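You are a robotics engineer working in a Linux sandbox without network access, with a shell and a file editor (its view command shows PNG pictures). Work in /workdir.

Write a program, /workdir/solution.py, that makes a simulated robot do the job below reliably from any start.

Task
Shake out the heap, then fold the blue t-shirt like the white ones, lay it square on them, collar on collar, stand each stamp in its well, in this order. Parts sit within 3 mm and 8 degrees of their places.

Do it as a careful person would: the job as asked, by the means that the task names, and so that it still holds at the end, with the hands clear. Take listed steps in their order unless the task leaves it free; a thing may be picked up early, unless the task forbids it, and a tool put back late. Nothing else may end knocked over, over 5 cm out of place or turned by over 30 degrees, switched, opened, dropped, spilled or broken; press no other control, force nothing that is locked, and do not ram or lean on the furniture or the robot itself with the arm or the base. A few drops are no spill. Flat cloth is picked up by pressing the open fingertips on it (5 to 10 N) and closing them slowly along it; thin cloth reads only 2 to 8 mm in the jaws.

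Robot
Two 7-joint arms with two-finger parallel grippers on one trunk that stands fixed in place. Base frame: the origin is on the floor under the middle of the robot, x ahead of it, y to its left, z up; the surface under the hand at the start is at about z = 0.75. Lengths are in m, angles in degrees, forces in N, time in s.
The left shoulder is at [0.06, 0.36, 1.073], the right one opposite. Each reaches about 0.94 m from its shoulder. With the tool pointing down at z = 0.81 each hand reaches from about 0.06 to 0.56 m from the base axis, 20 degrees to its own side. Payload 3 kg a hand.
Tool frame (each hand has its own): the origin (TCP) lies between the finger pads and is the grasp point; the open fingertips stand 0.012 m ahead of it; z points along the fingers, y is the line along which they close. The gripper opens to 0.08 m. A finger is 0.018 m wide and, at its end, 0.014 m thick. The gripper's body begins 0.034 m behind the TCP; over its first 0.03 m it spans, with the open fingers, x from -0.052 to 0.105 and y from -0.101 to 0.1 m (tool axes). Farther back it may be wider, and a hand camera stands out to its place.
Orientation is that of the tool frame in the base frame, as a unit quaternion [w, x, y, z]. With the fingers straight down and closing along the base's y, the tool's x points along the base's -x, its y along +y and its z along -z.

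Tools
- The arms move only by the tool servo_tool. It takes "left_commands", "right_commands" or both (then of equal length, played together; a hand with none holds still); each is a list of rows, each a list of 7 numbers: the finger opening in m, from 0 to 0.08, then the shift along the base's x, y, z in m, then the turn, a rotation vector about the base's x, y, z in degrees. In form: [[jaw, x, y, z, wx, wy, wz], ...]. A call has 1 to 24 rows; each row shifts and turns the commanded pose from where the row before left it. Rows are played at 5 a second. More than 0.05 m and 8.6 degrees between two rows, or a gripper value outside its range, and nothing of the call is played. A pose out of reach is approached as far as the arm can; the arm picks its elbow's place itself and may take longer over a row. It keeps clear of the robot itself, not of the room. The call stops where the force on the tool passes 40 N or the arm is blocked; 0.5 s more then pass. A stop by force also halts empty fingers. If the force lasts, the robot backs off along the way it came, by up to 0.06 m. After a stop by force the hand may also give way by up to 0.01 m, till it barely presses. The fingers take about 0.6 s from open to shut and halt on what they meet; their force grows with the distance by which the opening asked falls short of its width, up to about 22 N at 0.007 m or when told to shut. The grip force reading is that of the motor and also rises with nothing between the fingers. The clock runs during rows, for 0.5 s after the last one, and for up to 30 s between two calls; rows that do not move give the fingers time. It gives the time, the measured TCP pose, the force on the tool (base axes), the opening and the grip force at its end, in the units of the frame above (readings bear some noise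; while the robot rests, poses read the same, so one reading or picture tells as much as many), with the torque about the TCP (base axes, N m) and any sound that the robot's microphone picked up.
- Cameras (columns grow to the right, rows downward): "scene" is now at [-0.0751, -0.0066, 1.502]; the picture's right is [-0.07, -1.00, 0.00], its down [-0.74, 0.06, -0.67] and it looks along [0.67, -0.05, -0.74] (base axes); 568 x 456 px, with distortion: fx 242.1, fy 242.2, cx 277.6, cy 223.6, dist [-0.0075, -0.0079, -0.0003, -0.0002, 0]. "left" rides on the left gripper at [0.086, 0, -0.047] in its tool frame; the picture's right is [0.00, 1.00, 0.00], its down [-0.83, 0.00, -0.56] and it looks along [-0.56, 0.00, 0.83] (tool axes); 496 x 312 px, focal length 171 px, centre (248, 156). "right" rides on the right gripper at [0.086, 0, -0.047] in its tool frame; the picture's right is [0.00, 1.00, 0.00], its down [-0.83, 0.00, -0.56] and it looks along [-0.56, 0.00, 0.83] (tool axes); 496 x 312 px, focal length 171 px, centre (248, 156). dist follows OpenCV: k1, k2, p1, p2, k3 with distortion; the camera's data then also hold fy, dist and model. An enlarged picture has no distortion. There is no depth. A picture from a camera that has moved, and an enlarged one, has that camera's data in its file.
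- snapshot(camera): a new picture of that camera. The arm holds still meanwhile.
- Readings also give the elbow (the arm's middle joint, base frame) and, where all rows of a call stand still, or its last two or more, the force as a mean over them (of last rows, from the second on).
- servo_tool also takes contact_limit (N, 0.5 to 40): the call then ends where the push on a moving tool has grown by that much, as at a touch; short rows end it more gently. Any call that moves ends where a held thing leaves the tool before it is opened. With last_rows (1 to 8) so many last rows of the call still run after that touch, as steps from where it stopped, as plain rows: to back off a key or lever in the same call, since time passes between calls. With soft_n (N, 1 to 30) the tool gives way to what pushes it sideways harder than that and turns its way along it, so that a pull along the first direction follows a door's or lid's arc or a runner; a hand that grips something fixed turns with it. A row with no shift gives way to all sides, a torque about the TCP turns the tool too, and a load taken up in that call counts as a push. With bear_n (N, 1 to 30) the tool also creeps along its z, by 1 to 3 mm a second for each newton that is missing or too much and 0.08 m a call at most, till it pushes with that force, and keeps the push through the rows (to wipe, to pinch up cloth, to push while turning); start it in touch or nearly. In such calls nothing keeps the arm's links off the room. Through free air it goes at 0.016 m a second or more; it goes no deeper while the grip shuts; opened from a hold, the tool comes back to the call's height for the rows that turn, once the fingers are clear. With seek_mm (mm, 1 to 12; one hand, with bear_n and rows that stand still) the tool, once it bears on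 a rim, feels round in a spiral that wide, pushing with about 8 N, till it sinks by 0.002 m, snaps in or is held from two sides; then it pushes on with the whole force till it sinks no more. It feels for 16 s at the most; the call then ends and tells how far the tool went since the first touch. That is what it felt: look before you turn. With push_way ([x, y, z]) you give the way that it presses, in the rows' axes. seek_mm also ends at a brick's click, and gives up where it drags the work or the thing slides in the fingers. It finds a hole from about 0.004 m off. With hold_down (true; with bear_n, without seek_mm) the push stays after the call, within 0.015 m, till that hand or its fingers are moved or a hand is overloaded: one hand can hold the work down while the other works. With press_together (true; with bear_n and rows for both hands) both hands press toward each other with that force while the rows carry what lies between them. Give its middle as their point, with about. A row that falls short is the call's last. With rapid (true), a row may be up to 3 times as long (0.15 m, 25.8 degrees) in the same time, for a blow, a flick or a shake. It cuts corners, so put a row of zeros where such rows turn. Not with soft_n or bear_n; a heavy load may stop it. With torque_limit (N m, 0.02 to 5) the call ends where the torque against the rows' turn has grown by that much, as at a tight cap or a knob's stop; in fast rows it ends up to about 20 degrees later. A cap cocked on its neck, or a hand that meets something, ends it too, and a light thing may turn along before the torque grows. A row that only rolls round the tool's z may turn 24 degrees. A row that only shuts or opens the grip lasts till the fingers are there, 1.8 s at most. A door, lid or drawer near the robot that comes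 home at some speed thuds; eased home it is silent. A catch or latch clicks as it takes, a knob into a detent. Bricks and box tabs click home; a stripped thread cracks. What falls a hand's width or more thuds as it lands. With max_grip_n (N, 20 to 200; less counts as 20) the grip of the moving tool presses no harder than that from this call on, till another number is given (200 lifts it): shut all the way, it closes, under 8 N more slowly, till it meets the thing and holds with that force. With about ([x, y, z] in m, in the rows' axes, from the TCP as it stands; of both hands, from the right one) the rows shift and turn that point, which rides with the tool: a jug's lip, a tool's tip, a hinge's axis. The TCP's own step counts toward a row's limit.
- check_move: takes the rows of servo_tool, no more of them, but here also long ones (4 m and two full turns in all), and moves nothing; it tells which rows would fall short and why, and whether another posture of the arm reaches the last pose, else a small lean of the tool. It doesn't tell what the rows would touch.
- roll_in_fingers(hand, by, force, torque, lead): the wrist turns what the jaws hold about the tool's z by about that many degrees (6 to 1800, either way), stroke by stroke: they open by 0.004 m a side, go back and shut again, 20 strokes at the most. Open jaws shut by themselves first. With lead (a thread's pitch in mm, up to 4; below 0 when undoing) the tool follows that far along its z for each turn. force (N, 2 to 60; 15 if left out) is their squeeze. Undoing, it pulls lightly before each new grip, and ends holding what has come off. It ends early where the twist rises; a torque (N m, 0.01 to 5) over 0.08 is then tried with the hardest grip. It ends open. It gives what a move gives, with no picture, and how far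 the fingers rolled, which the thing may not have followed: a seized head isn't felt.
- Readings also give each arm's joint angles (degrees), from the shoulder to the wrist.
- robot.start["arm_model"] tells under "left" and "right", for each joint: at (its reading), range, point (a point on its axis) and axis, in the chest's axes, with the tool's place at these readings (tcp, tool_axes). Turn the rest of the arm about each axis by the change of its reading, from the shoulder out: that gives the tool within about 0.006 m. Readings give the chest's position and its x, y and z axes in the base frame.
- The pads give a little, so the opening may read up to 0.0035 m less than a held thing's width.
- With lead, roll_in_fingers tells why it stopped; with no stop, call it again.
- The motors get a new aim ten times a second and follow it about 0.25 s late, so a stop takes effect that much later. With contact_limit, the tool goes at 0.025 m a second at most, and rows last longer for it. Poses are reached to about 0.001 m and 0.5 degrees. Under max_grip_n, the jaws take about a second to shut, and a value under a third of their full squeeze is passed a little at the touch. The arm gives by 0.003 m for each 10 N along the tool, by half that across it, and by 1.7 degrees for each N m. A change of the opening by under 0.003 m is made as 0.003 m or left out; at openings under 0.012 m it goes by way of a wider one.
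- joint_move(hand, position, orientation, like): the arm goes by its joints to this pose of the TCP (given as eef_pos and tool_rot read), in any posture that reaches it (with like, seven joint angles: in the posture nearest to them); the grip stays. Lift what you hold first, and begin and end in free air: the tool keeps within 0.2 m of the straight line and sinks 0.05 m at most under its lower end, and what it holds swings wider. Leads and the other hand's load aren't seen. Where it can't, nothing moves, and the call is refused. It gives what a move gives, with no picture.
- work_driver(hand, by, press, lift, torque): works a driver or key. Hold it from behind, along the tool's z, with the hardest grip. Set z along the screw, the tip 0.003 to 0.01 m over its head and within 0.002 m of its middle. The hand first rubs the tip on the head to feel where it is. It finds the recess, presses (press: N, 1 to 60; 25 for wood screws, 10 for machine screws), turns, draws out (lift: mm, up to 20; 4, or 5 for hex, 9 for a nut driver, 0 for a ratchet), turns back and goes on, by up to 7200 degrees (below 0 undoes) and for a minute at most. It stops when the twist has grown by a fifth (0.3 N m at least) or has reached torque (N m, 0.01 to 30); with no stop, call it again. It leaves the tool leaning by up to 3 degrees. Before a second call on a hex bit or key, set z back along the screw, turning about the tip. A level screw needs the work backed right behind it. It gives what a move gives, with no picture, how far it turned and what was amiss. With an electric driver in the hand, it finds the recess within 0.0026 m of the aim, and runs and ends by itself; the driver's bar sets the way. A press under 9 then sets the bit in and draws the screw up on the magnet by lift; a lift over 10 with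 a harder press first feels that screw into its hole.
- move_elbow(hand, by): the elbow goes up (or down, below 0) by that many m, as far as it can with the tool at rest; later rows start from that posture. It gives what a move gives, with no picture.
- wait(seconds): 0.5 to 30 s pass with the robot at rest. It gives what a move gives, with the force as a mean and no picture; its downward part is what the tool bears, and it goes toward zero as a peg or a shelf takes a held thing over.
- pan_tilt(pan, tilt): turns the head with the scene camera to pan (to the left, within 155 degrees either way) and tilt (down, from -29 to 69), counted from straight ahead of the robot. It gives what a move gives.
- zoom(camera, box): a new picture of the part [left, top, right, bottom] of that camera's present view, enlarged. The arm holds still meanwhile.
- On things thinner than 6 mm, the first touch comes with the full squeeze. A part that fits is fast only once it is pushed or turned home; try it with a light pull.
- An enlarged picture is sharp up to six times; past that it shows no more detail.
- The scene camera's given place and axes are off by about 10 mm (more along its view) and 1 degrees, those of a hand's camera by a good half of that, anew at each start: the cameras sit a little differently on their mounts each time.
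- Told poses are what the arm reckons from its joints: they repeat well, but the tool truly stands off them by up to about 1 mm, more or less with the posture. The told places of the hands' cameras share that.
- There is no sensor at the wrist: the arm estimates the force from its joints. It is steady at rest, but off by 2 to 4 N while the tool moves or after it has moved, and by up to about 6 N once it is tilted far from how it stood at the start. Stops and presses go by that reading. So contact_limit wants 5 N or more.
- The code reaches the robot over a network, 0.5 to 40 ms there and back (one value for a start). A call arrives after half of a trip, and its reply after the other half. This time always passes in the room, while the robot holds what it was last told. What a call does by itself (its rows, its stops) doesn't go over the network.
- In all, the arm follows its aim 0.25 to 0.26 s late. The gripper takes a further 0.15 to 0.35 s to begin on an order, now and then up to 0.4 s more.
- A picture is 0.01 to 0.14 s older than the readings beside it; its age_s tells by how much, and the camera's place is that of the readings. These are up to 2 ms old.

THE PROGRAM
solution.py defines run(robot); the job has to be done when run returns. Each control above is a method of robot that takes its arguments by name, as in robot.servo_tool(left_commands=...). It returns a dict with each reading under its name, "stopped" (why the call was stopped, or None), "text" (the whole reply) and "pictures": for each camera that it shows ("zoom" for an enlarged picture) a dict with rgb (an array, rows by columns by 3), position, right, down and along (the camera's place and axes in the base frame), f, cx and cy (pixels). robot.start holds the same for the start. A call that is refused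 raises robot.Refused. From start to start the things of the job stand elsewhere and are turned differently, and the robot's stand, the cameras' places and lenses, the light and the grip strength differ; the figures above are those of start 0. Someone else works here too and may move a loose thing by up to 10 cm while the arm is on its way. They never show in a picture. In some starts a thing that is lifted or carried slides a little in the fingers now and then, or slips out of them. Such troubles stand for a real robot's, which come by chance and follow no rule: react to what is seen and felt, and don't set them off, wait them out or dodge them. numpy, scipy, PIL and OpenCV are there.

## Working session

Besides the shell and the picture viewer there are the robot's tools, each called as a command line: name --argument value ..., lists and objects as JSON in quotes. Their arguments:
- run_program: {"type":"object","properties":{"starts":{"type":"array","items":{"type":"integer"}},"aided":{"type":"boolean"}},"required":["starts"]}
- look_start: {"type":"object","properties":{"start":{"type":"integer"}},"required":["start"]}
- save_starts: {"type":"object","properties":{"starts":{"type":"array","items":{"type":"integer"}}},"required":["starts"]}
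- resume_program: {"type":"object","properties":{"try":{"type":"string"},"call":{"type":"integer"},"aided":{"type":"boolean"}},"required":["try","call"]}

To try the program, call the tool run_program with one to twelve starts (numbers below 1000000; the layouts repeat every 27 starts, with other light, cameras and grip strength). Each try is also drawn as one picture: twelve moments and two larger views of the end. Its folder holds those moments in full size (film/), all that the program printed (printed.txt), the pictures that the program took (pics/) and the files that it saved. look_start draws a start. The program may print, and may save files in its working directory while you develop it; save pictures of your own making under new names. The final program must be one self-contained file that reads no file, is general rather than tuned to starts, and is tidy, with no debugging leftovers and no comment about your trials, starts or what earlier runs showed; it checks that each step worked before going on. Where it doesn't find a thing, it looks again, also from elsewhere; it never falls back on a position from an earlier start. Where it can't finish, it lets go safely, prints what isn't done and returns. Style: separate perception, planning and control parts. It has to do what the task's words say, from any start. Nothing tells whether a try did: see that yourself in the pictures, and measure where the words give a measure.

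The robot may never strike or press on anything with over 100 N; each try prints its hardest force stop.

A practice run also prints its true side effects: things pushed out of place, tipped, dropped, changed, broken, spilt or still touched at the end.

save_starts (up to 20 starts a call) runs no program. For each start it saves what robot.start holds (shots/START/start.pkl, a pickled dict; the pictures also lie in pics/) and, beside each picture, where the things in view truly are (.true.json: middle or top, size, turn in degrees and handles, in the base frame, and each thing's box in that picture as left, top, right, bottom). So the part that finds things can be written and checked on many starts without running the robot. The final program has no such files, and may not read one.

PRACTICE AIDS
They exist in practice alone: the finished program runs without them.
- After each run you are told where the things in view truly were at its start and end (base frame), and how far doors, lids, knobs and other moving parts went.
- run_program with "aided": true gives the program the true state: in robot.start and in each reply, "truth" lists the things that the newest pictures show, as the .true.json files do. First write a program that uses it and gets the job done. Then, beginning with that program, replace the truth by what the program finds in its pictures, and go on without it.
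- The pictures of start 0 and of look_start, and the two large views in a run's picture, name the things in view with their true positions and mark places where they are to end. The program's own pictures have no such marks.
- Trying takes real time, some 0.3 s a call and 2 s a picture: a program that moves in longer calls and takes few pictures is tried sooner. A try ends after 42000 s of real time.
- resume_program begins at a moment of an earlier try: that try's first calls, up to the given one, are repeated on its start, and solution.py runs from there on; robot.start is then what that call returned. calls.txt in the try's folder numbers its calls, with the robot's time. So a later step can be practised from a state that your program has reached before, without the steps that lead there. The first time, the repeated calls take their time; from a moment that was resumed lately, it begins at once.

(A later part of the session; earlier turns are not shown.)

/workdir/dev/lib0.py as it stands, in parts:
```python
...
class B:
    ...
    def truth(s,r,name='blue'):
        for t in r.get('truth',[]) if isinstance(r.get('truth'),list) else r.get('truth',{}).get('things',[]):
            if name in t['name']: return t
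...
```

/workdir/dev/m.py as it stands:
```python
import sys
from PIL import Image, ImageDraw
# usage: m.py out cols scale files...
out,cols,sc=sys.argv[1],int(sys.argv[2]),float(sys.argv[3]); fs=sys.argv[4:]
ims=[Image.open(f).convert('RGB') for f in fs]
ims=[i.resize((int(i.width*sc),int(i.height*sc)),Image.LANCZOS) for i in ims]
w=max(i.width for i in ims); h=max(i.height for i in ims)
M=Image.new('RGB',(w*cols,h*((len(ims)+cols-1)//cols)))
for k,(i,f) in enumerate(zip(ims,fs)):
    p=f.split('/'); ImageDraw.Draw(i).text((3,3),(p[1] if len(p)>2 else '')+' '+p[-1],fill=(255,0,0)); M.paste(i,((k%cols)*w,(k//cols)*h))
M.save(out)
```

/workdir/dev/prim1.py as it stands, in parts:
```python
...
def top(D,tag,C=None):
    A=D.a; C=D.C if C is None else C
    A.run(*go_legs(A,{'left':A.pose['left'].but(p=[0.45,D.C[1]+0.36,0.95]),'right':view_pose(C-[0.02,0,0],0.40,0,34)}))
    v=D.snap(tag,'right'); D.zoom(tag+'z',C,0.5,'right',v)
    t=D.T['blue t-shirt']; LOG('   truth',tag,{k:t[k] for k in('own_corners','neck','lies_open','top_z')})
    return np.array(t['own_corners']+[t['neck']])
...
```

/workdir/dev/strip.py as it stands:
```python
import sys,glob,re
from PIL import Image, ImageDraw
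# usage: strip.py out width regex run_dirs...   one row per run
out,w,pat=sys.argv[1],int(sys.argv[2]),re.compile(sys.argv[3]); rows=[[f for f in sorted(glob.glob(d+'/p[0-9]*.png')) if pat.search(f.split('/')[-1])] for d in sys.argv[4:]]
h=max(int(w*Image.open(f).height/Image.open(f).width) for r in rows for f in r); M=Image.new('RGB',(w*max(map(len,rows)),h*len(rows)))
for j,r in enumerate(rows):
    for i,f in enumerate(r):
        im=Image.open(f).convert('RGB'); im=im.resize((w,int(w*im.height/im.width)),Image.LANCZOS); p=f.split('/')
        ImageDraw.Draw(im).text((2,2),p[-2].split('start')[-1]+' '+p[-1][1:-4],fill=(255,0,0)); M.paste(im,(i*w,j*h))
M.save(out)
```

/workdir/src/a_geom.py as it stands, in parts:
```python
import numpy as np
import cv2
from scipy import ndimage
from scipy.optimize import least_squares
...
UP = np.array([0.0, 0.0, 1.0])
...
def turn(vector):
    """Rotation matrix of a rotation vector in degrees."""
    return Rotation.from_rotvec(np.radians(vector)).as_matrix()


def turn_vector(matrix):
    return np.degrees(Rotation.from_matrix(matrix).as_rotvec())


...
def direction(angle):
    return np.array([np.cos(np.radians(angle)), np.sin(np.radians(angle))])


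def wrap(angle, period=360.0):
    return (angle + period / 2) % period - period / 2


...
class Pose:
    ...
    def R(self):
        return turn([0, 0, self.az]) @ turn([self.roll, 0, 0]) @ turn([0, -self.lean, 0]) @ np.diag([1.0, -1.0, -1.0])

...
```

View /workdir/v/a.png

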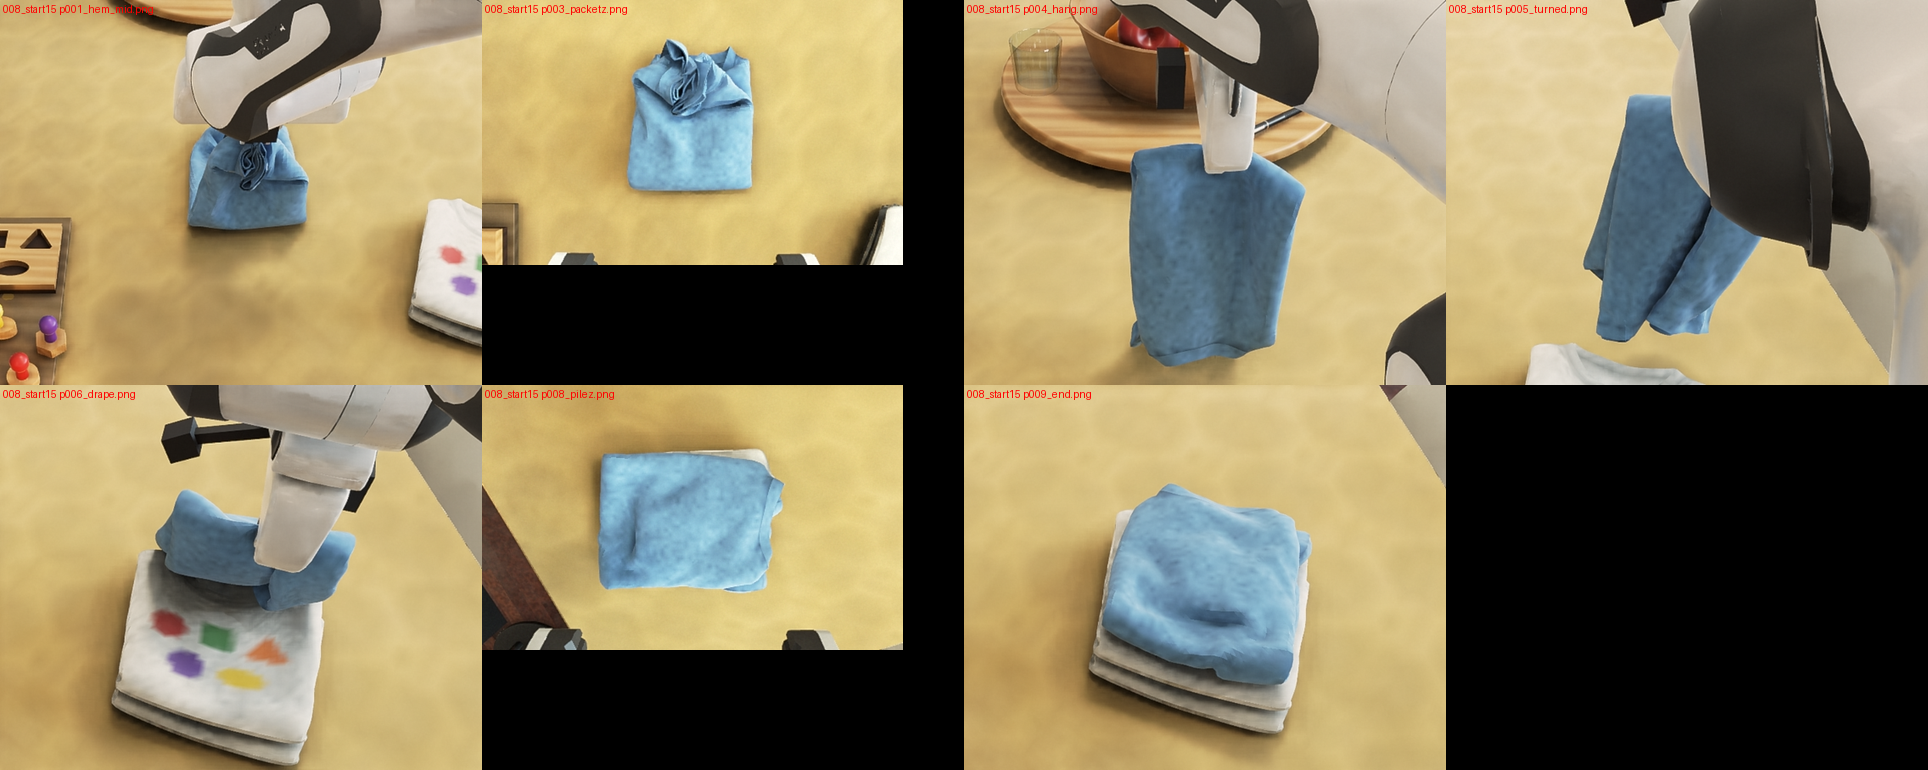

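```bash
cd /workdir
ls runs/005_start0/ | grep png | tr '\n' ' '; python dev/m.py v/a.png 4 0.95 $(ls runs/005_start0/p*_L0*.png) $(ls runs/005_start0/p*_L1.png runs/005_start0/p*_L2.png runs/005_start0/p*R0*.png runs/005_start0/p*sc_board.png)
```

```text
film.png p001_sc_board.png p002_sc_all.png p003_sc_pile.png p004_L0.png p005_L0_rou.png p006_L0_squ.png p007_L0_tri.png p008_L0_hex.png p009_L0_ova.png p010_L0_holder.png p011_R0.png p012_R0_pile.png p013_L1.png p014_L1_rou.png p015_L1_squ.png p016_L1_tri.png p017_L1_hex.png p018_L1_ova.png p019_L1_holder.png p020_R1.png p021_R1_pile.png p022_L2.png p023_L2_rou.png p024_L2_squ.png p025_L2_tri.png p026_L2_hex.png p027_L2_ova.png p028_L2_holder.png p029_R2.png p030_R2_pile.png p031_sc_board.png p032_sc_all.png p033_sc_pile.png p034_heap.png p035_hang.png p036_lay2.png p037_spread.png p038_taut.png p039_flat1.png p040_top1.png p041_top1z.png p042_spread.png p043_taut.png p044_flat2.png p045_top2.png p046_top2z.png 
```

View /workdir/v/a.png

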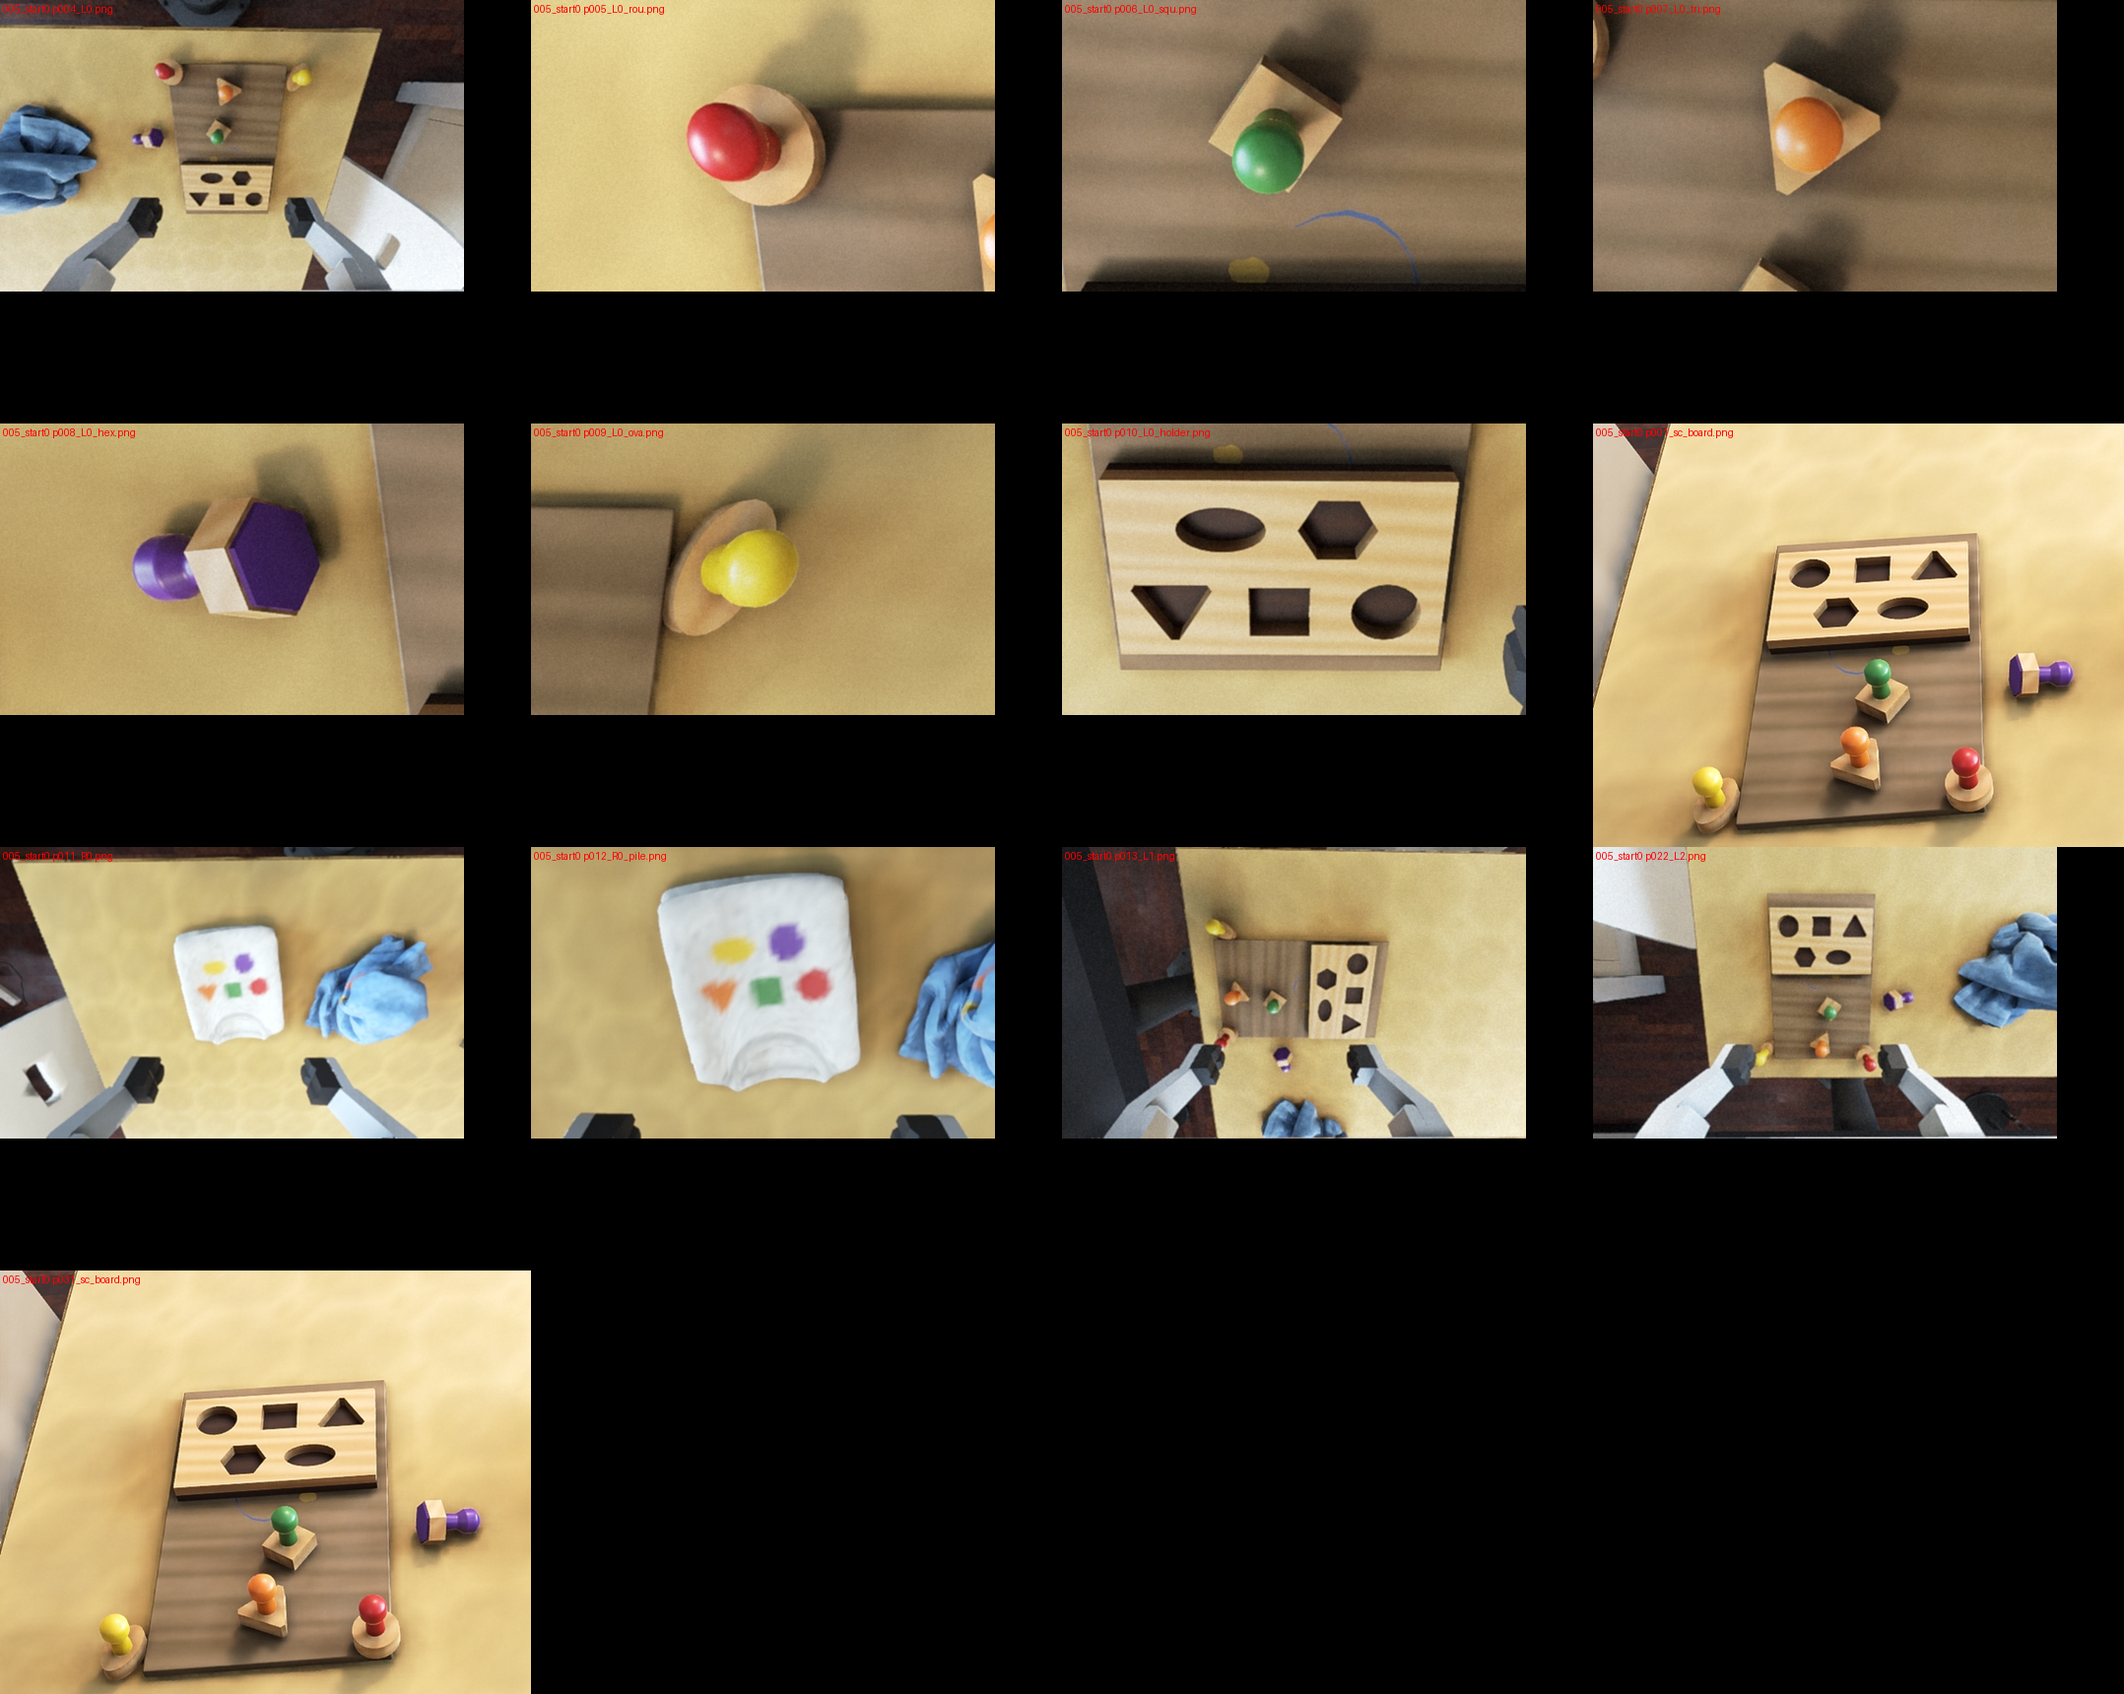

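```bash
cd /workdir && cat > src/b_view.py <<'E'
class View:
    """A picture with its camera; mount is the measured error of the camera's place and axes."""

    def __init__(self, picture, camera, mount=np.zeros(6)):
        self.camera, self.rgb, self.f = camera, picture["rgb"], picture["f"]
        self.centre = np.array([picture["cx"], picture["cy"]], float)
        self.told = (np.array(picture["position"], float),
                     np.array([picture["right"], picture["down"], picture["along"]], float).T)
        self.remount(mount)

    def remount(self, mount):
        position, axes = self.told
        self.position, self.axes = position + axes @ mount[:3], axes @ turn(mount[3:])
        return self

    def pixels(self, points):
        local = (np.asarray(points) - self.position) @ self.axes
        return self.centre + self.f * local[..., :2] / np.maximum(local[..., 2:], 1e-3)

    def rays(self, pixels):
        flat = (np.asarray(pixels, float) - self.centre) / self.f
        return flat @ self.axes[:, :2].T + self.axes[:, 2]

    def on_plane(self, pixels, point, normal=UP):
        rays = self.rays(pixels)
        return self.position + rays * ((point - self.position) @ normal / (rays @ normal))[..., None]

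    def on_level(self, pixels, z):
        return self.on_plane(pixels, z * UP)

    def scale(self, point):
        """Pixels per metre at a point."""
        return self.f / max((point - self.position) @ self.axes[:, 2], 1e-3)

    def shows(self, points, margin=0):
        pixels = self.pixels(points)
        return np.all((pixels >= margin) & (pixels <= np.array(self.rgb.shape[1::-1]) - 1 - margin), axis=-1)


def sample(image, pixels):
    """Bilinear values of an image at pixel positions of any shape."""
    flat = np.asarray(pixels, np.float32).reshape(-1, 2)
    grid = np.zeros((-(-len(flat) // 256) * 256, 2), np.float32)
    grid[:len(flat)] = flat
    values = cv2.remap(image, grid.reshape(-1, 256, 2), None, cv2.INTER_LINEAR, borderMode=cv2.BORDER_REPLICATE)
    return values.reshape(len(grid), -1)[:len(flat)].reshape(np.shape(pixels)[:-1] + image.shape[2:])
E
cat > dev/off.py <<'E'
import pickle,glob,sys,os,re
os.chdir('/workdir')
for f in sorted(glob.glob('src/[a-d]*.py')): exec(compile(open(f).read(),f,'exec'))
RUNS=[f'runs/005_start{i}' for i in (14,9,2,15,16,21,0,17,22,7,10,23)]
def load(run,tag,k=0):
    f=sorted(glob.glob(f'{run}/p[0-9][0-9][0-9]_{tag}.png'))[k]; return loadf(f)
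def loadf(f):
    d=pickle.load(open(f[:-4]+'.pkl','rb')); v=View({**d['pic'],'rgb':cv2.imread(f)[...,::-1].copy()},d['cam']); v.truth=d.get('truth'); v.state=d.get('state'); v.file=f
    if 'mount' in d: v.remount(d['mount'])
    return v
np.set_printoptions(precision=4,suppress=True,linewidth=200)
E
cat > /tmp/t.py <<'E'
exec(open('dev/off.py').read())
for r in RUNS:
    out=[]
    for tag in('L2','R2','sc_all'):
        v=load(r,tag,-1); T=v.truth; b=np.array(T['stamp board']['centre'])
        p=b+[0.25,-0.1,0] if tag!='R2' else np.array(T['folded white t-shirt']['centre'])+[0.2,0,-0.03]
        g=p+np.random.uniform(-.03,.03,(200,3))*[1,1,0]
        out.append(np.median(sample(v.rgb,v.pixels(g)),0))
        if tag!='L2':
            P=T['folded white t-shirt']; g=np.array(P['centre'])+[*(-0.085*direction(P['yaw']+90)),0.01]+np.random.uniform(-.012,.012,(200,3))*[1,1,0]
            out.append(np.median(sample(v.rgb,v.pixels(g)),0))
    print(r[-7:],*out, load(r,'L2').f, load(r,'L2').centre,load(r,'L2_holder').centre)
E
python /tmp/t.py; python dev/strip.py v/a.png 190 'L1_(rou|squ|tri|hex|ova)|L2_(rou|squ|tri|hex|ova)' runs/005_start{14,9,2,15,16,21,17,22,7,10,23}
```

```text
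start14 [245. 223. 159.] [211. 190. 123.] [219.  219.  216.5] [243. 224. 173.] [253. 249. 244.] 170.7 [248. 156.] [249.7 340.8]
_start9 [212. 192. 131.] [240.  228.  156.5] [243. 253. 252.] [236. 211. 155.] [245. 235. 229.] 170.7 [248. 156.] [248.  341.2]
_start2 [213. 181. 116.] [237.  204.  129.5] [254. 251. 243.] [224. 204. 145.] [244.  243.  240.5] 170.7 [248. 156.] [249.7 345.2]
start15 [203. 175. 110.] [218. 195. 120.] [228. 227. 215.] [210. 183. 119.] [232. 227. 219.] 170.7 [248. 156.] [246.3 337.4]
start16 [253. 229. 169.] [215. 194. 131.] [225. 230. 234.] [224. 205. 160.] [234. 230. 231.] 170.7 [248. 156.] [488.1 161.3]
start21 [248. 223. 146.] [247.  216.  138.5] [254. 248. 237.] [236.  222.  156.5] [247.  249.  233.5] 170.7 [248. 156.] [248. 342.]
_start0 [217. 203. 150.] [216. 199. 137.] [233. 240. 242.] [247.5 227.5 177. ] [255. 252. 225.] 170.7 [248. 156.] [251.4 342. ]
start17 [193. 172. 112.] [224.5 207.  140. ] [235. 240. 242.] [236. 209. 140.] [247. 239. 229.] 170.7 [248. 156.] [246.3 338.6]
start22 [238. 213. 143.] [232.  202.  133.5] [251. 246. 243.] [215. 195. 137.] [227. 229. 228.] 170.7 [248. 156.] [246.3 341.9]
_start7 [194. 174. 113.] [228. 209. 140.] [237. 240. 237.] [216.  194.  132.5] [235. 235. 236.] 170.7 [248. 156.] [246.3 337.4]
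start10 [242.  234.5 171. ] [210. 191. 129.] [216. 219. 220.] [233. 226. 179.] [234. 244. 249.] 170.7 [248. 156.] [248.  338.6]
start23 [205. 177. 116.] [226. 203. 140.] [234. 234. 235.] [218. 201. 144.] [237.  237.  233.5] 170.7 [248. 156.] [254.7 342. ]
```

View /workdir/v/a.png

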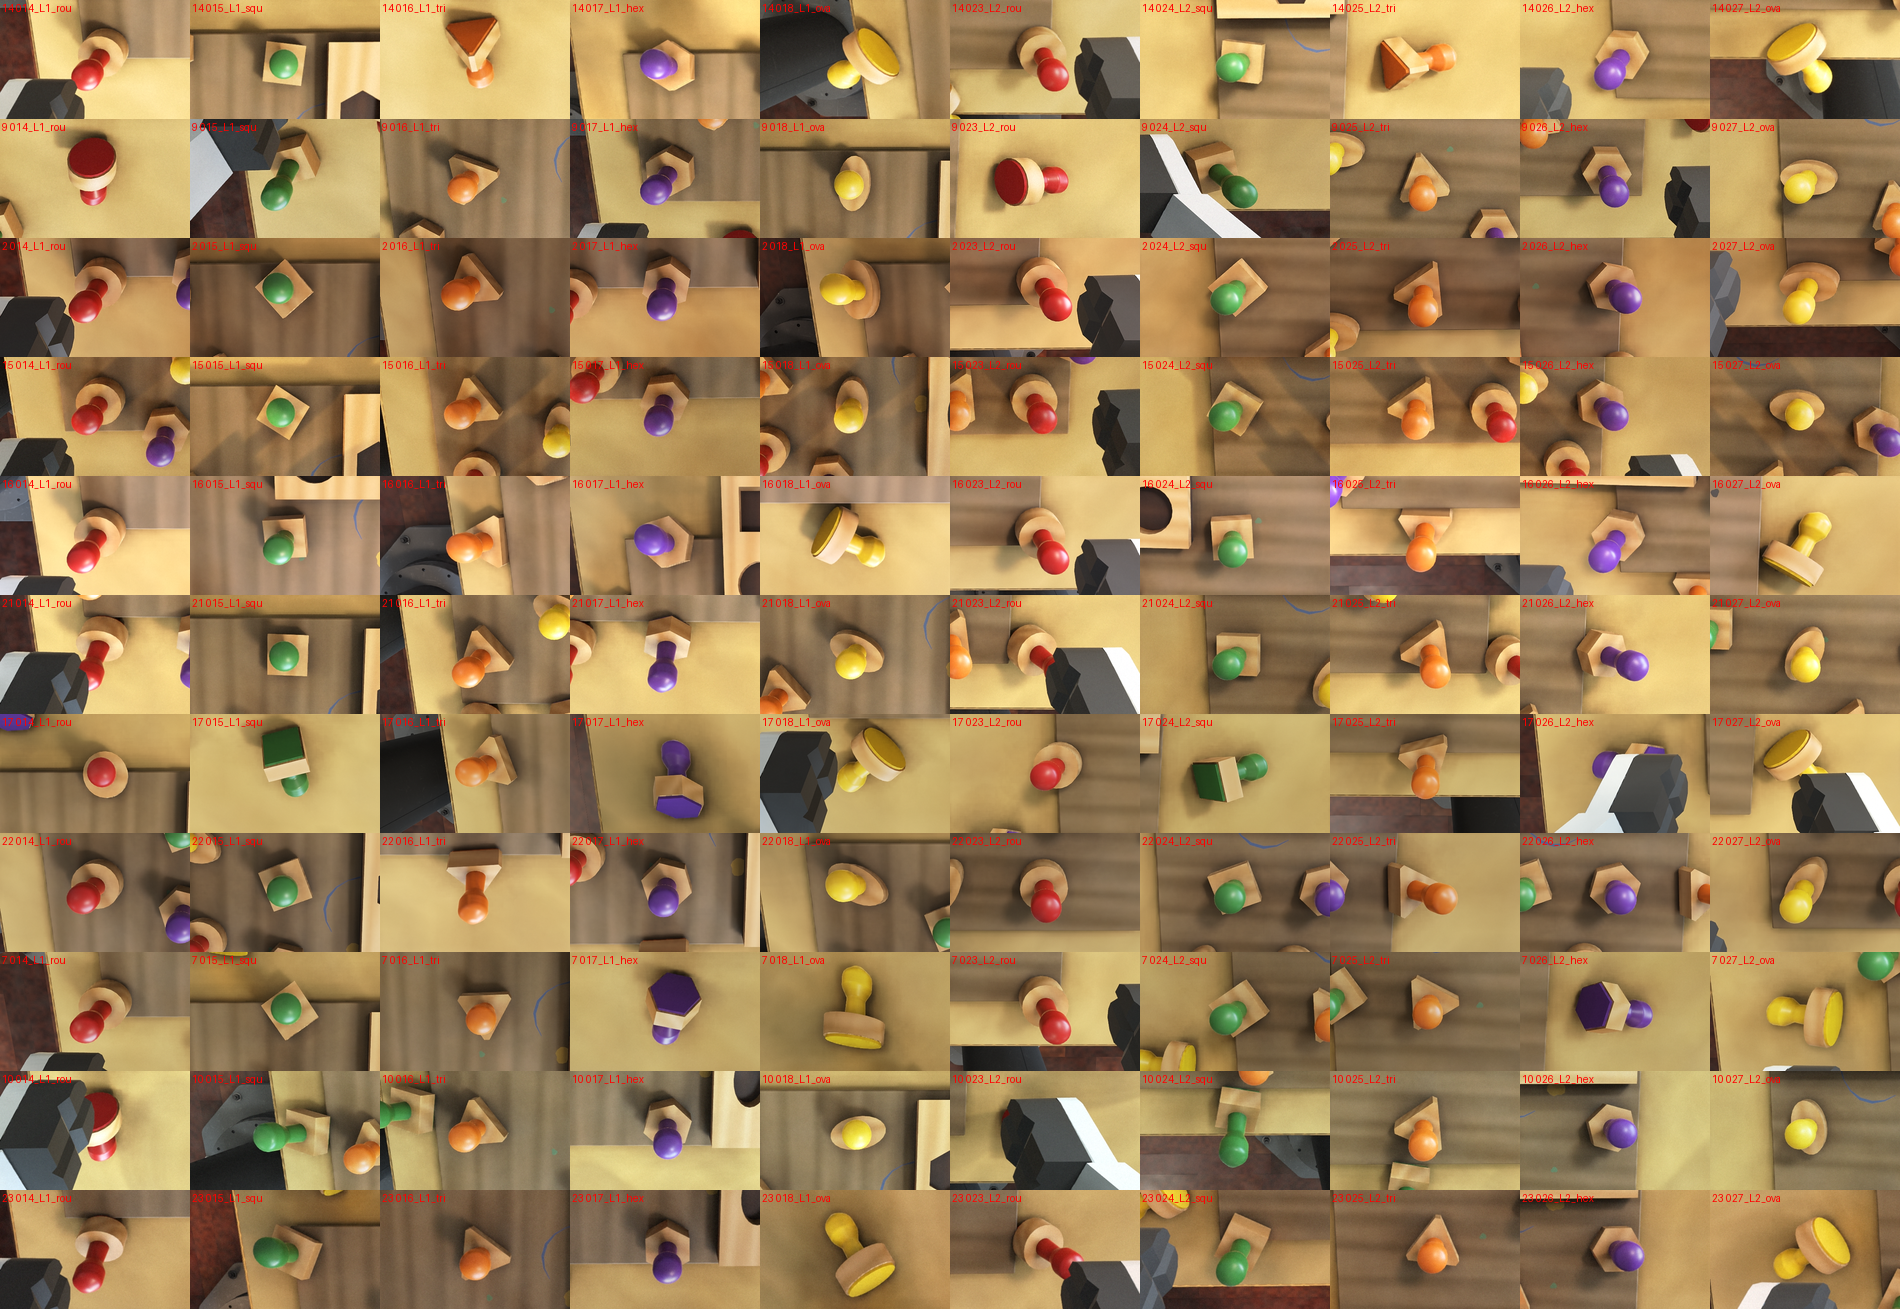

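```bash
cd /workdir && cat > /tmp/t.py <<'E'
exec(open('dev/off.py').read())
def holes(v,z=0.777):
    g=cv2.GaussianBlur(v.rgb[...,:2].mean(-1).astype('f'),(0,0),0.7); g=cv2.resize(g,None,fx=4,fy=4,interpolation=cv2.INTER_CUBIC)
    t=(np.percentile(g,85)+np.percentile(g,4))/2
    cs,h=cv2.findContours((g<t).astype('u1'),cv2.RETR_LIST,cv2.CHAIN_APPROX_NONE); out=[]
    for c in cs:
        px=(c[:,0]+0.5)/4-0.5; P=v.on_level(px,z)[:,:2]*1000; a=cv2.contourArea(P.astype('f'))
        if 700<a<1500 and a>0.93*cv2.contourArea(cv2.convexHull(P.astype('f'))) and np.ptp(P,axis=0).max()<60: out.append(px)
    return out
def cen(v,px,z=0.777):
    m=cv2.moments((v.on_level(px,z)[:,:2]*1000).astype('f')); return np.array([m['m10']/m['m00']/1000,m['m01']/m['m00']/1000,z])
lay=np.array([[.024,.054],[.024,0],[.02,-.054],[-.024,.029],[-.024,-.029]])
M={};shapes=[[] for _ in range(5)]
for r in RUNS:
    if r.endswith('16'): continue
    V=[load(r,f'L{i}_holder') for i in range(3)]; c=np.array(V[0].truth['stamp holder']['centre']); obs=[]
    for v in V:
        for px in holes(v):
            p=cen(v,px); obs.append((v,np.argmin(np.linalg.norm(lay-(p-c)[:2],axis=1)),v.pixels(p),px))
    def res(x):
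        for v in V: v.remount(x[:6])
        P=x[6:].reshape(5,3); return np.concatenate([(v.pixels(P[k])-u)/v.scale(P[k])*1000/0.1 for v,k,u,_ in obs]+[x[:3]/0.005,x[3:6]/0.6])
    s=least_squares(res,np.r_[np.zeros(6),np.c_[lay+c[:2],[.777]*5].ravel()],x_scale=[.001]*3+[.1]*3+[.001]*15); res(s.x); P=s.x[6:].reshape(5,3)-[*c[:2],0]
    M[r]=s.x[:6]; print(r[-7:],len(obs),'rms',round(np.sqrt((s.fun[:-6]**2).mean())*.1,3),s.x[:6],(P*1000).round(1).ravel())
    for v,k,u,px in obs: shapes[k].append((v.on_level(px,P[k,2])[:,:2]-c[:2]-P[k,:2])*1000)
for k in range(5):
    P=np.vstack(shapes[k]); a=np.degrees(np.arctan2(P[:,1],P[:,0])); print(k,[round(float(np.median(np.hypot(*P[abs(wrap(a-t))<1].T))),1) for t in range(0,181,15)])
pickle.dump(M,open('/tmp/M.pkl','wb'))
E
python /tmp/t.py
```

```text
start14 15 rms 0.064 [ 0.004   0.002   0.0019  0.6084 -0.6599  0.0211] [ 22.1  54.7 777.2  22.1  -0.  777.9  18.4 -55.  778.1 -28.1  28.1 777.7 -28.  -28.6 778.4]
_start9 16 rms 0.52 [ 0.0002  0.0016  0.2805 -2.9431 -4.5802  0.1323] [-90.4   1.  769.6 -90.5   0.2 769.7 -90.6  -0.5 769.9 -91.6   0.6 770.3 -91.1  -0.2 769.4]
_start2 15 rms 0.138 [-0.      0.0055  0.0043 -0.0331  0.2251  0.108 ] [ 26.7  57.1 772.9  26.9   0.6 773.6  23.1 -56.5 773.5 -25.5  29.5 774.3 -25.3 -28.9 774.8]
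start15 16 rms 0.269 [ 0.0002 -0.0016  0.2942 -0.5681 -2.0322 -0.6147] [-85.8   2.9 753.9 -85.8   1.7 754.1 -86.3   0.6 755.4 -86.9   2.3 753.8 -86.9   1.  754. ]
start21 15 rms 0.104 [ 0.0005 -0.0005 -0.0005  0.1667 -0.1824  0.077 ] [ 25.1  56.1 779.3  24.6   0.3 779.5  20.1 -55.7 779.4 -26.2  29.7 779.6 -26.8 -28.2 779.8]
_start0 15 rms 0.064 [0.0058 0.0021 0.0006 0.0092 0.2172 0.1093] [ 19.8  52.1 778.5  19.5  -1.9 779.1  15.1 -56.  779.6 -29.9  26.4 778.9 -30.3 -29.7 779.6]
start17 15 rms 0.031 [-0.0029  0.0026 -0.0006  0.0839 -0.1656  0.2535] [ 23.   54.6 778.3  22.4   0.2 778.6  18.1 -54.  778.6 -26.8  28.7 778.5 -27.2 -27.5 778.6]
start22 15 rms 0.027 [-0.0003 -0.0017  0.0004 -0.7202  0.0058  0.2122] [ 30.   58.9 775.2  29.6   0.6 775.5  25.1 -57.7 775.4 -23.5  31.1 775.7 -23.9 -29.2 775.9]
_start7 15 rms 0.048 [-0.0004 -0.0012 -0.0019 -0.1889 -0.1136  0.1629] [ 29.   58.6 777.2  29.    1.5 777.5  24.8 -55.7 777.8 -23.3  31.1 777.7 -23.3 -28.1 777.9]
start10 16 rms 0.306 [-0.0001  0.0023  0.2796 -1.6799 -1.4248  0.0421] [-87.6   1.6 771.7 -87.6   0.8 771.7 -87.7  -0.  771.7 -88.7   1.2 772.2 -88.3   0.3 771.5]
start23 15 rms 0.067 [-0.0002 -0.002   0.0011 -0.0889  0.0351  0.2988] [ 28.8  55.2 773.7  28.4  -1.9 774.3  24.2 -59.3 774.3 -23.8  27.8 774.3 -24.1 -31.4 774.9]
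0 [18.0, 18.1, 18.0, 17.9, 17.4, 16.6, 16.1, 17.2, 17.7, 18.1, 17.9, 18.1, 17.8]
1 [15.7, 16.0, 18.2, 21.6, 17.8, 15.9, 15.7, 15.8, 17.6, 21.4, 17.8, 15.9, 15.6]
2 [22.9, 18.9, 15.4, 0.6, 0.8, 12.9, 14.9, 18.0, 22.4, 18.4, 14.9, 13.2, 12.6]
3 [16.8, 17.2, 19.3, 17.3, 16.7, 17.3, 19.2, 17.6, 17.1, 1.2, 19.0, 17.4, 16.6]
4 [13.1, 12.9, 14.2, 15.8, 17.7, 0.8, 21.8, 20.4, 17.9, 15.5, 13.7, 12.8, 12.6]
```

```bash
cd /workdir && cat > src/c1_edges.py <<'E'
class Body:
    """Place and axes of a rigid thing."""

    def __init__(self, p, R):
        self.p, self.R = np.array(p, float), R

    def world(self, local):
        return self.p + np.asarray(local) @ self.R.T

    def local(self, world):
        return (world - self.p) @ self.R

    def moved(self, change):
        return Body(self.p + change[:3], turn(change[3:]) @ self.R)

    @property
    def tilt(self):
        return float(np.degrees(np.arccos(np.clip(self.R[2, 2], -1, 1))))


def outline_points(corners, spacing):
    """Points along a closed outline, its direction there and the side that each lies on."""
    sides = np.roll(corners, -1, axis=0) - corners
    lengths = np.linalg.norm(sides, axis=1)
    counts = np.maximum(1, np.round(lengths / spacing).astype(int))
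    side = np.repeat(np.arange(len(corners)), counts)
    share = np.concatenate([(np.arange(n) + 0.5) / n for n in counts])
    return corners[side] + sides[side] * share[:, None], (sides / lengths[:, None])[side], side


def edge_profiles(view, points, tangents, offsets):
    """Pixels and normals of model edges, and the picture's contrast (0 to 1) at offsets along each normal."""
    pixels = view.pixels(points)
    along = view.pixels(points + 1e-4 * tangents) - pixels
    along /= np.maximum(np.linalg.norm(along, axis=1, keepdims=True), 1e-12)
    normals = along[:, ::-1] * [1, -1]
    spots = pixels[:, None] + normals[:, None] * offsets[:, None]
    slopes = sum(sample(slope, spots + shift * along[:, None]) * normals[:, None, i:i + 1]
                 for i, slope in enumerate(view.slopes) for shift in (-2, 0, 2)) / 3
    contrast = np.linalg.norm(slopes, axis=-1)
    return pixels, normals, contrast / (contrast + 2.0)


def match_edges(view, body, local, tangents, reach):
    """For each model edge point the picture's nearest clear edge: its pixel, normal and weight."""
    offsets = np.linspace(-1, 1, 25) * max(reach * view.scale(body.p), 2.0)
    pixels, normals, contrast = edge_profiles(view, body.world(local), tangents @ body.R.T, offsets)
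    inner = contrast[:, 1:-1]
    peaks = inner * (inner >= contrast[:, :-2]) * (inner > contrast[:, 2:])
    best = np.argmax(peaks * (1 - 0.4 * (offsets[1:-1] / offsets[-1]) ** 2), axis=1)
    rows = np.arange(len(best))
    before, peak, after = (contrast[rows, best + i] for i in range(3))
    fine = np.clip((before - after) / np.minimum(2 * (before - 2 * peak + after), -1e-6), -0.5, 0.5)
    found = pixels + normals * (offsets[best + 1] + fine * (offsets[1] - offsets[0]))[:, None]
    return found, normals, np.clip((peaks[rows, best] - 0.25) / 0.3, 0, 1) * view.clear(pixels)


def fit_edges(edges, body, views, reaches, mount=None):
    """Moves a body till the edges that edges(body, view) gives lie on the pictures' edges.

    With mount, the views' camera mount is fitted too. Returns the body, the share of matched edges and the mount."""
    for reach in reaches:
        matches = []
        for view in views:
            local, tangents = edges(body, view)
            matches.append((view, local, *match_edges(view, body, local, tangents, reach)))

        def misses(x):
            moved = body.moved(x[:6])
            if mount is not None:
                for view in views:
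                    view.remount(x[6:])
            return [np.sum((view.pixels(moved.world(local)) - found) * normals, axis=1) / view.scale(body.p)
                    for view, local, found, normals, _ in matches]

        weights = np.concatenate([match[4] for match in matches])
        start = np.zeros(6) if mount is None else np.r_[np.zeros(6), mount]
        spread = np.r_[[0.01] * 3, [15.0] * 3, [0.03] * 3, [3.0] * 3][:len(start)]
        x = least_squares(lambda x: np.r_[np.concatenate(misses(x)) * weights / (0.2 * reach), x / spread],
                          start, x_scale=spread, loss="cauchy", max_nfev=12).x
        share = np.mean(weights * (np.abs(np.concatenate(misses(x))) < 0.0007))
        body, mount = body.moved(x[:6]), None if mount is None else x[6:]
    return body, share, mount
E
python - <<'E'
s=open('/workdir/src/b_view.py').read()
s=s.replace('''    def shows(self, points, margin=0):
        pixels = self.pixels(points)
        return np.all((pixels >= margin) & (pixels <= np.array(self.rgb.shape[1::-1]) - 1 - margin), axis=-1)
''','''    def clear(self, pixels):
        """Whether pixels lie well inside the picture."""
        return np.all((pixels >= 3) & (pixels <= np.array(self.rgb.shape[1::-1]) - 4), axis=-1)

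    @cached_property
    def slopes(self):
        lab = cv2.cvtColor(self.rgb.astype(np.float32) / 255, cv2.COLOR_RGB2Lab) * np.float32([1.0, 2.0, 1.2])
        lab = cv2.GaussianBlur(lab, (0, 0), 1.0)
        return cv2.Sobel(lab, -1, 1, 0, scale=0.125), cv2.Sobel(lab, -1, 0, 1, scale=0.125)
''')
open('/workdir/src/b_view.py','w').write(s)
s=open('/workdir/src/a_geom.py').read()
s=s.replace('import numpy as np\nimport cv2\n','from functools import cached_property\nfrom itertools import permutations\n\nimport cv2\nimport numpy as np\n')
open('/workdir/src/a_geom.py','w').write(s)
E
cat > /tmp/t.py <<'E'
exec(open('dev/off.py').read())
def ring(n,a,b=None,ph=0): t=np.radians(ph+np.arange(n)*360/n); return np.c_[a*np.cos(t),(b or a)*np.sin(t)]
def tri(r,c): return np.array([direction(a)*c+direction(a+90)*s*(2*r-c)*np.tan(np.pi/6) for a in(0,120,240) for s in(-1,1)])
lay=np.array([[.0255,.056],[.0255,0],[.021,-.056],[-.0255,.029],[-.0255,-.029]])
SH=[ring(32,.0185),ring(4,.0162*2**.5,ph=45),tri(.013,.023),ring(6,.0174/np.cos(np.pi/6),ph=30),ring(32,.0133,.0223)]
polys=[s+c for s,c in zip(SH,lay)]+[ring(4,.054*2**.5,.086*2**.5,45)]
E=[outline_points(np.c_[p,np.zeros(len(p))],0.004) for p in polys]; loc=np.vstack([e[0] for e in E]); tan=np.vstack([e[1] for e in E]); idx=np.concatenate([[k]*len(e[0]) for k,e in enumerate(E)]); side=np.concatenate([e[2] for e in E])
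M={};D=[]
for r in RUNS:
    if r.endswith('16'): continue
    V=[load(r,f'L{i}_holder') for i in range(3)]; c=np.array(V[0].truth['stamp holder']['centre'])+[0,0,.009]; obs=[]
    for v in V:
        g=v.rgb[...,:2].mean(-1).astype('f'); sh=np.array([[a,b,0] for a in np.arange(-.02,.021,.002) for b in np.arange(-.02,.021,.002)]); n=np.cross(tan,UP)[idx<5]*.002
        sc=(sample(g,v.pixels(c+sh[:,None]+loc[idx<5]+n))-sample(g,v.pixels(c+sh[:,None]+loc[idx<5]-n))).mean(1)
        b,s,_=fit_edges(lambda b,v:(loc[idx<5],tan[idx<5]),Body(c+sh[sc.argmax()],np.eye(3)),[v],[.004,.002,.0015]); obs.append(v.pixels(b.world(loc[idx<5][::5])))
    def res(x):
        b=Body(c,np.eye(3)).moved(x[:6]); return np.concatenate([(v.remount(x[6:]).pixels(b.world(loc[idx<5][::5]))-o).ravel() for v,o in zip(V,obs)]+[x[6:9]/.005,x[9:]/.6])
    x=least_squares(res,np.zeros(12),x_scale=([.001]*3+[.1]*3)*2).x; res(x)
    b,s,m=fit_edges(lambda b,v:(loc,tan),Body(c,np.eye(3)).moved(x[:6]),V,[.002,.0015],x[6:]); M[r]=m
    print(r[-7:],round(s,2),(b.p-c)*1000,turn_vector(b.R).round(2),m)
    for v in V:
        f,n,w=match_edges(v,b,loc,tan,.002); D.append(np.sum((b.local(v.on_plane(f,b.p,b.R[:,2]))-loc)*np.cross(tan,UP),1)*1000)
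D=np.median(D,0)
for k in range(6): print(k,np.array([np.median(D[(idx==k)&(side==s)]) for s in np.unique(side[idx==k])])[::(4 if k in(0,4) else 1)].round(2))
pickle.dump(M,open('/tmp/M.pkl','wb'))
E
python /tmp/t.py
```

```text
start14 0.93 [-1.3724 -2.1612  2.5646] [-0.01 -0.35 -1.17] [ 0.0063  0.0007 -0.0038  0.2821 -1.1005  1.4651]
_start9 0.97 [-1.4897 -1.8485  1.4624] [ 0.16 -0.34 -1.19] [ 0.0039 -0.0013 -0.0084  0.0331 -0.1431  1.0294]
_start2 0.94 [-0.6784  1.4115  0.3976] [-0.18 -0.34  0.72] [ 0.0005  0.0023  0.0054 -0.7544  0.1165 -0.2893]
start15 0.94 [ 0.2717 -0.6378  1.0877] [ 0.04 -0.31 -1.44] [ 0.0052  0.0043 -0.0064  0.0219 -0.1396  1.8128]
start21 0.94 [-1.1687 -4.5466  4.4819] [ 0.32 -0.21 -3.72] [ 0.0057 -0.0016 -0.0016 -0.1383 -1.1629  3.2288]
_start0 0.93 [-2.5077 -1.8446  3.0446] [-0.14 -0.29 -0.5 ] [ 0.0059  0.0008 -0.0081 -0.2473  0.2359  0.3427]
start17 0.98 [ 0.5353 -1.3396  1.9654] [ 0.09 -0.28 -1.57] [-0.0014  0.002  -0.009  -0.0232 -0.4702  1.388 ]
start22 0.93 [-1.0176 -4.8312 -1.2951] [ 0.3  -0.14 -3.92] [ 0.0051 -0.002   0.0122 -0.8586 -1.0866  3.7755]
_start7 0.95 [0.8995 2.8828 1.1035] [-0.08 -0.34  0.84] [-0.0017 -0.0027  0.0045 -0.4927  0.1506 -0.5255]
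start10 0.95 [ 1.2786 -4.6388  2.8759] [ 0.22 -0.45 -2.9 ] [ 0.0041  0.0018 -0.0038  0.369  -0.5868  3.117 ]
start23 0.91 [ 0.0153 -3.2962 -1.345 ] [ 0.03 -0.29 -1.22] [ 0.0018 -0.0036  0.0075 -0.4691 -0.3465  1.37  ]
0 [-0.7  -0.56 -0.37 -0.13  0.1   0.08 -0.19 -0.5 ]
1 [-0.65  0.01 -0.35 -0.83]
2 [-0.3   0.41 -0.26  0.17 -0.41  0.23]
3 [-0.38 -0.29 -0.02 -0.04 -0.29 -0.43]
4 [-0.56 -0.48 -0.12 -0.01 -0.01 -0.01 -0.13 -0.44]
5 [ 0.05 -0.05  0.03  0.09]
```

```bash
cd /workdir && ls src
cat > /tmp/t.py <<'E'
exec(open('dev/off.py').read())
out=[]
for pat,full in(('L[012]_(rou|squ|tri|hex|ova)','L2'),('L._holder','L2'),('R._pile|top.z','R2'),('taut|hang|spread','sc_all')):
    img=np.zeros((200,720,3)); cnt=np.zeros((200,720))
    for r in RUNS:
        v=load(r,full,-1); hsv=cv2.cvtColor(v.rgb.astype('f')/255,cv2.COLOR_RGB2HSV); m=(abs(hsv[...,0]-46)<12)&(hsv[...,2]>0.6)&(hsv[...,1]>0.2); t=np.median(v.rgb[m],0); g=np.array([1,.9,.61])/(t/t[1]*.9)
        for f in glob.glob(r+'/p*.png'):
            if not re.search(pat,f): continue
            rgb=cv2.GaussianBlur(cv2.imread(f)[...,::-1].astype('f')*g.astype('f')/255,(0,0),1)[::2,::2]; hsv=cv2.cvtColor(rgb,cv2.COLOR_RGB2HSV); ok=hsv[...,2]>0.15
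            h=np.interp((hsv[...,0][ok]+30)%360,[0,100,360],[0,450,719]).astype(int); s=(199-hsv[...,1][ok]*199).astype(int)
            np.add.at(cnt,(s,h),1); np.add.at(img,(s,h),rgb[ok])
    o=(img/np.maximum(img.max(-1,keepdims=True),1e-9)*np.clip(np.log1p(cnt)/7,0,1)[...,None]*255).astype('u1')[...,::-1].copy()
    for h in list(range(-20,71,10))+list(range(100,330,40)): cv2.putText(o,str(h),(int(np.interp(h+30,[0,100,360],[0,450,719]))-5,10),0,.3,(255,255,255))
    for s in(.2,.4,.6,.8): cv2.putText(o,str(s),(0,int(202-199*s)),0,.3,(255,255,255)); o[int(199-199*s),::9]=255
    out.append(o)
cv2.imwrite('v/a.png',cv2.resize(np.vstack(out),None,fx=1.4,fy=1.3))
E
python /tmp/t.py
```

```text
a_geom.py
b_view.py
c1_edges.py
d_reach.py
```

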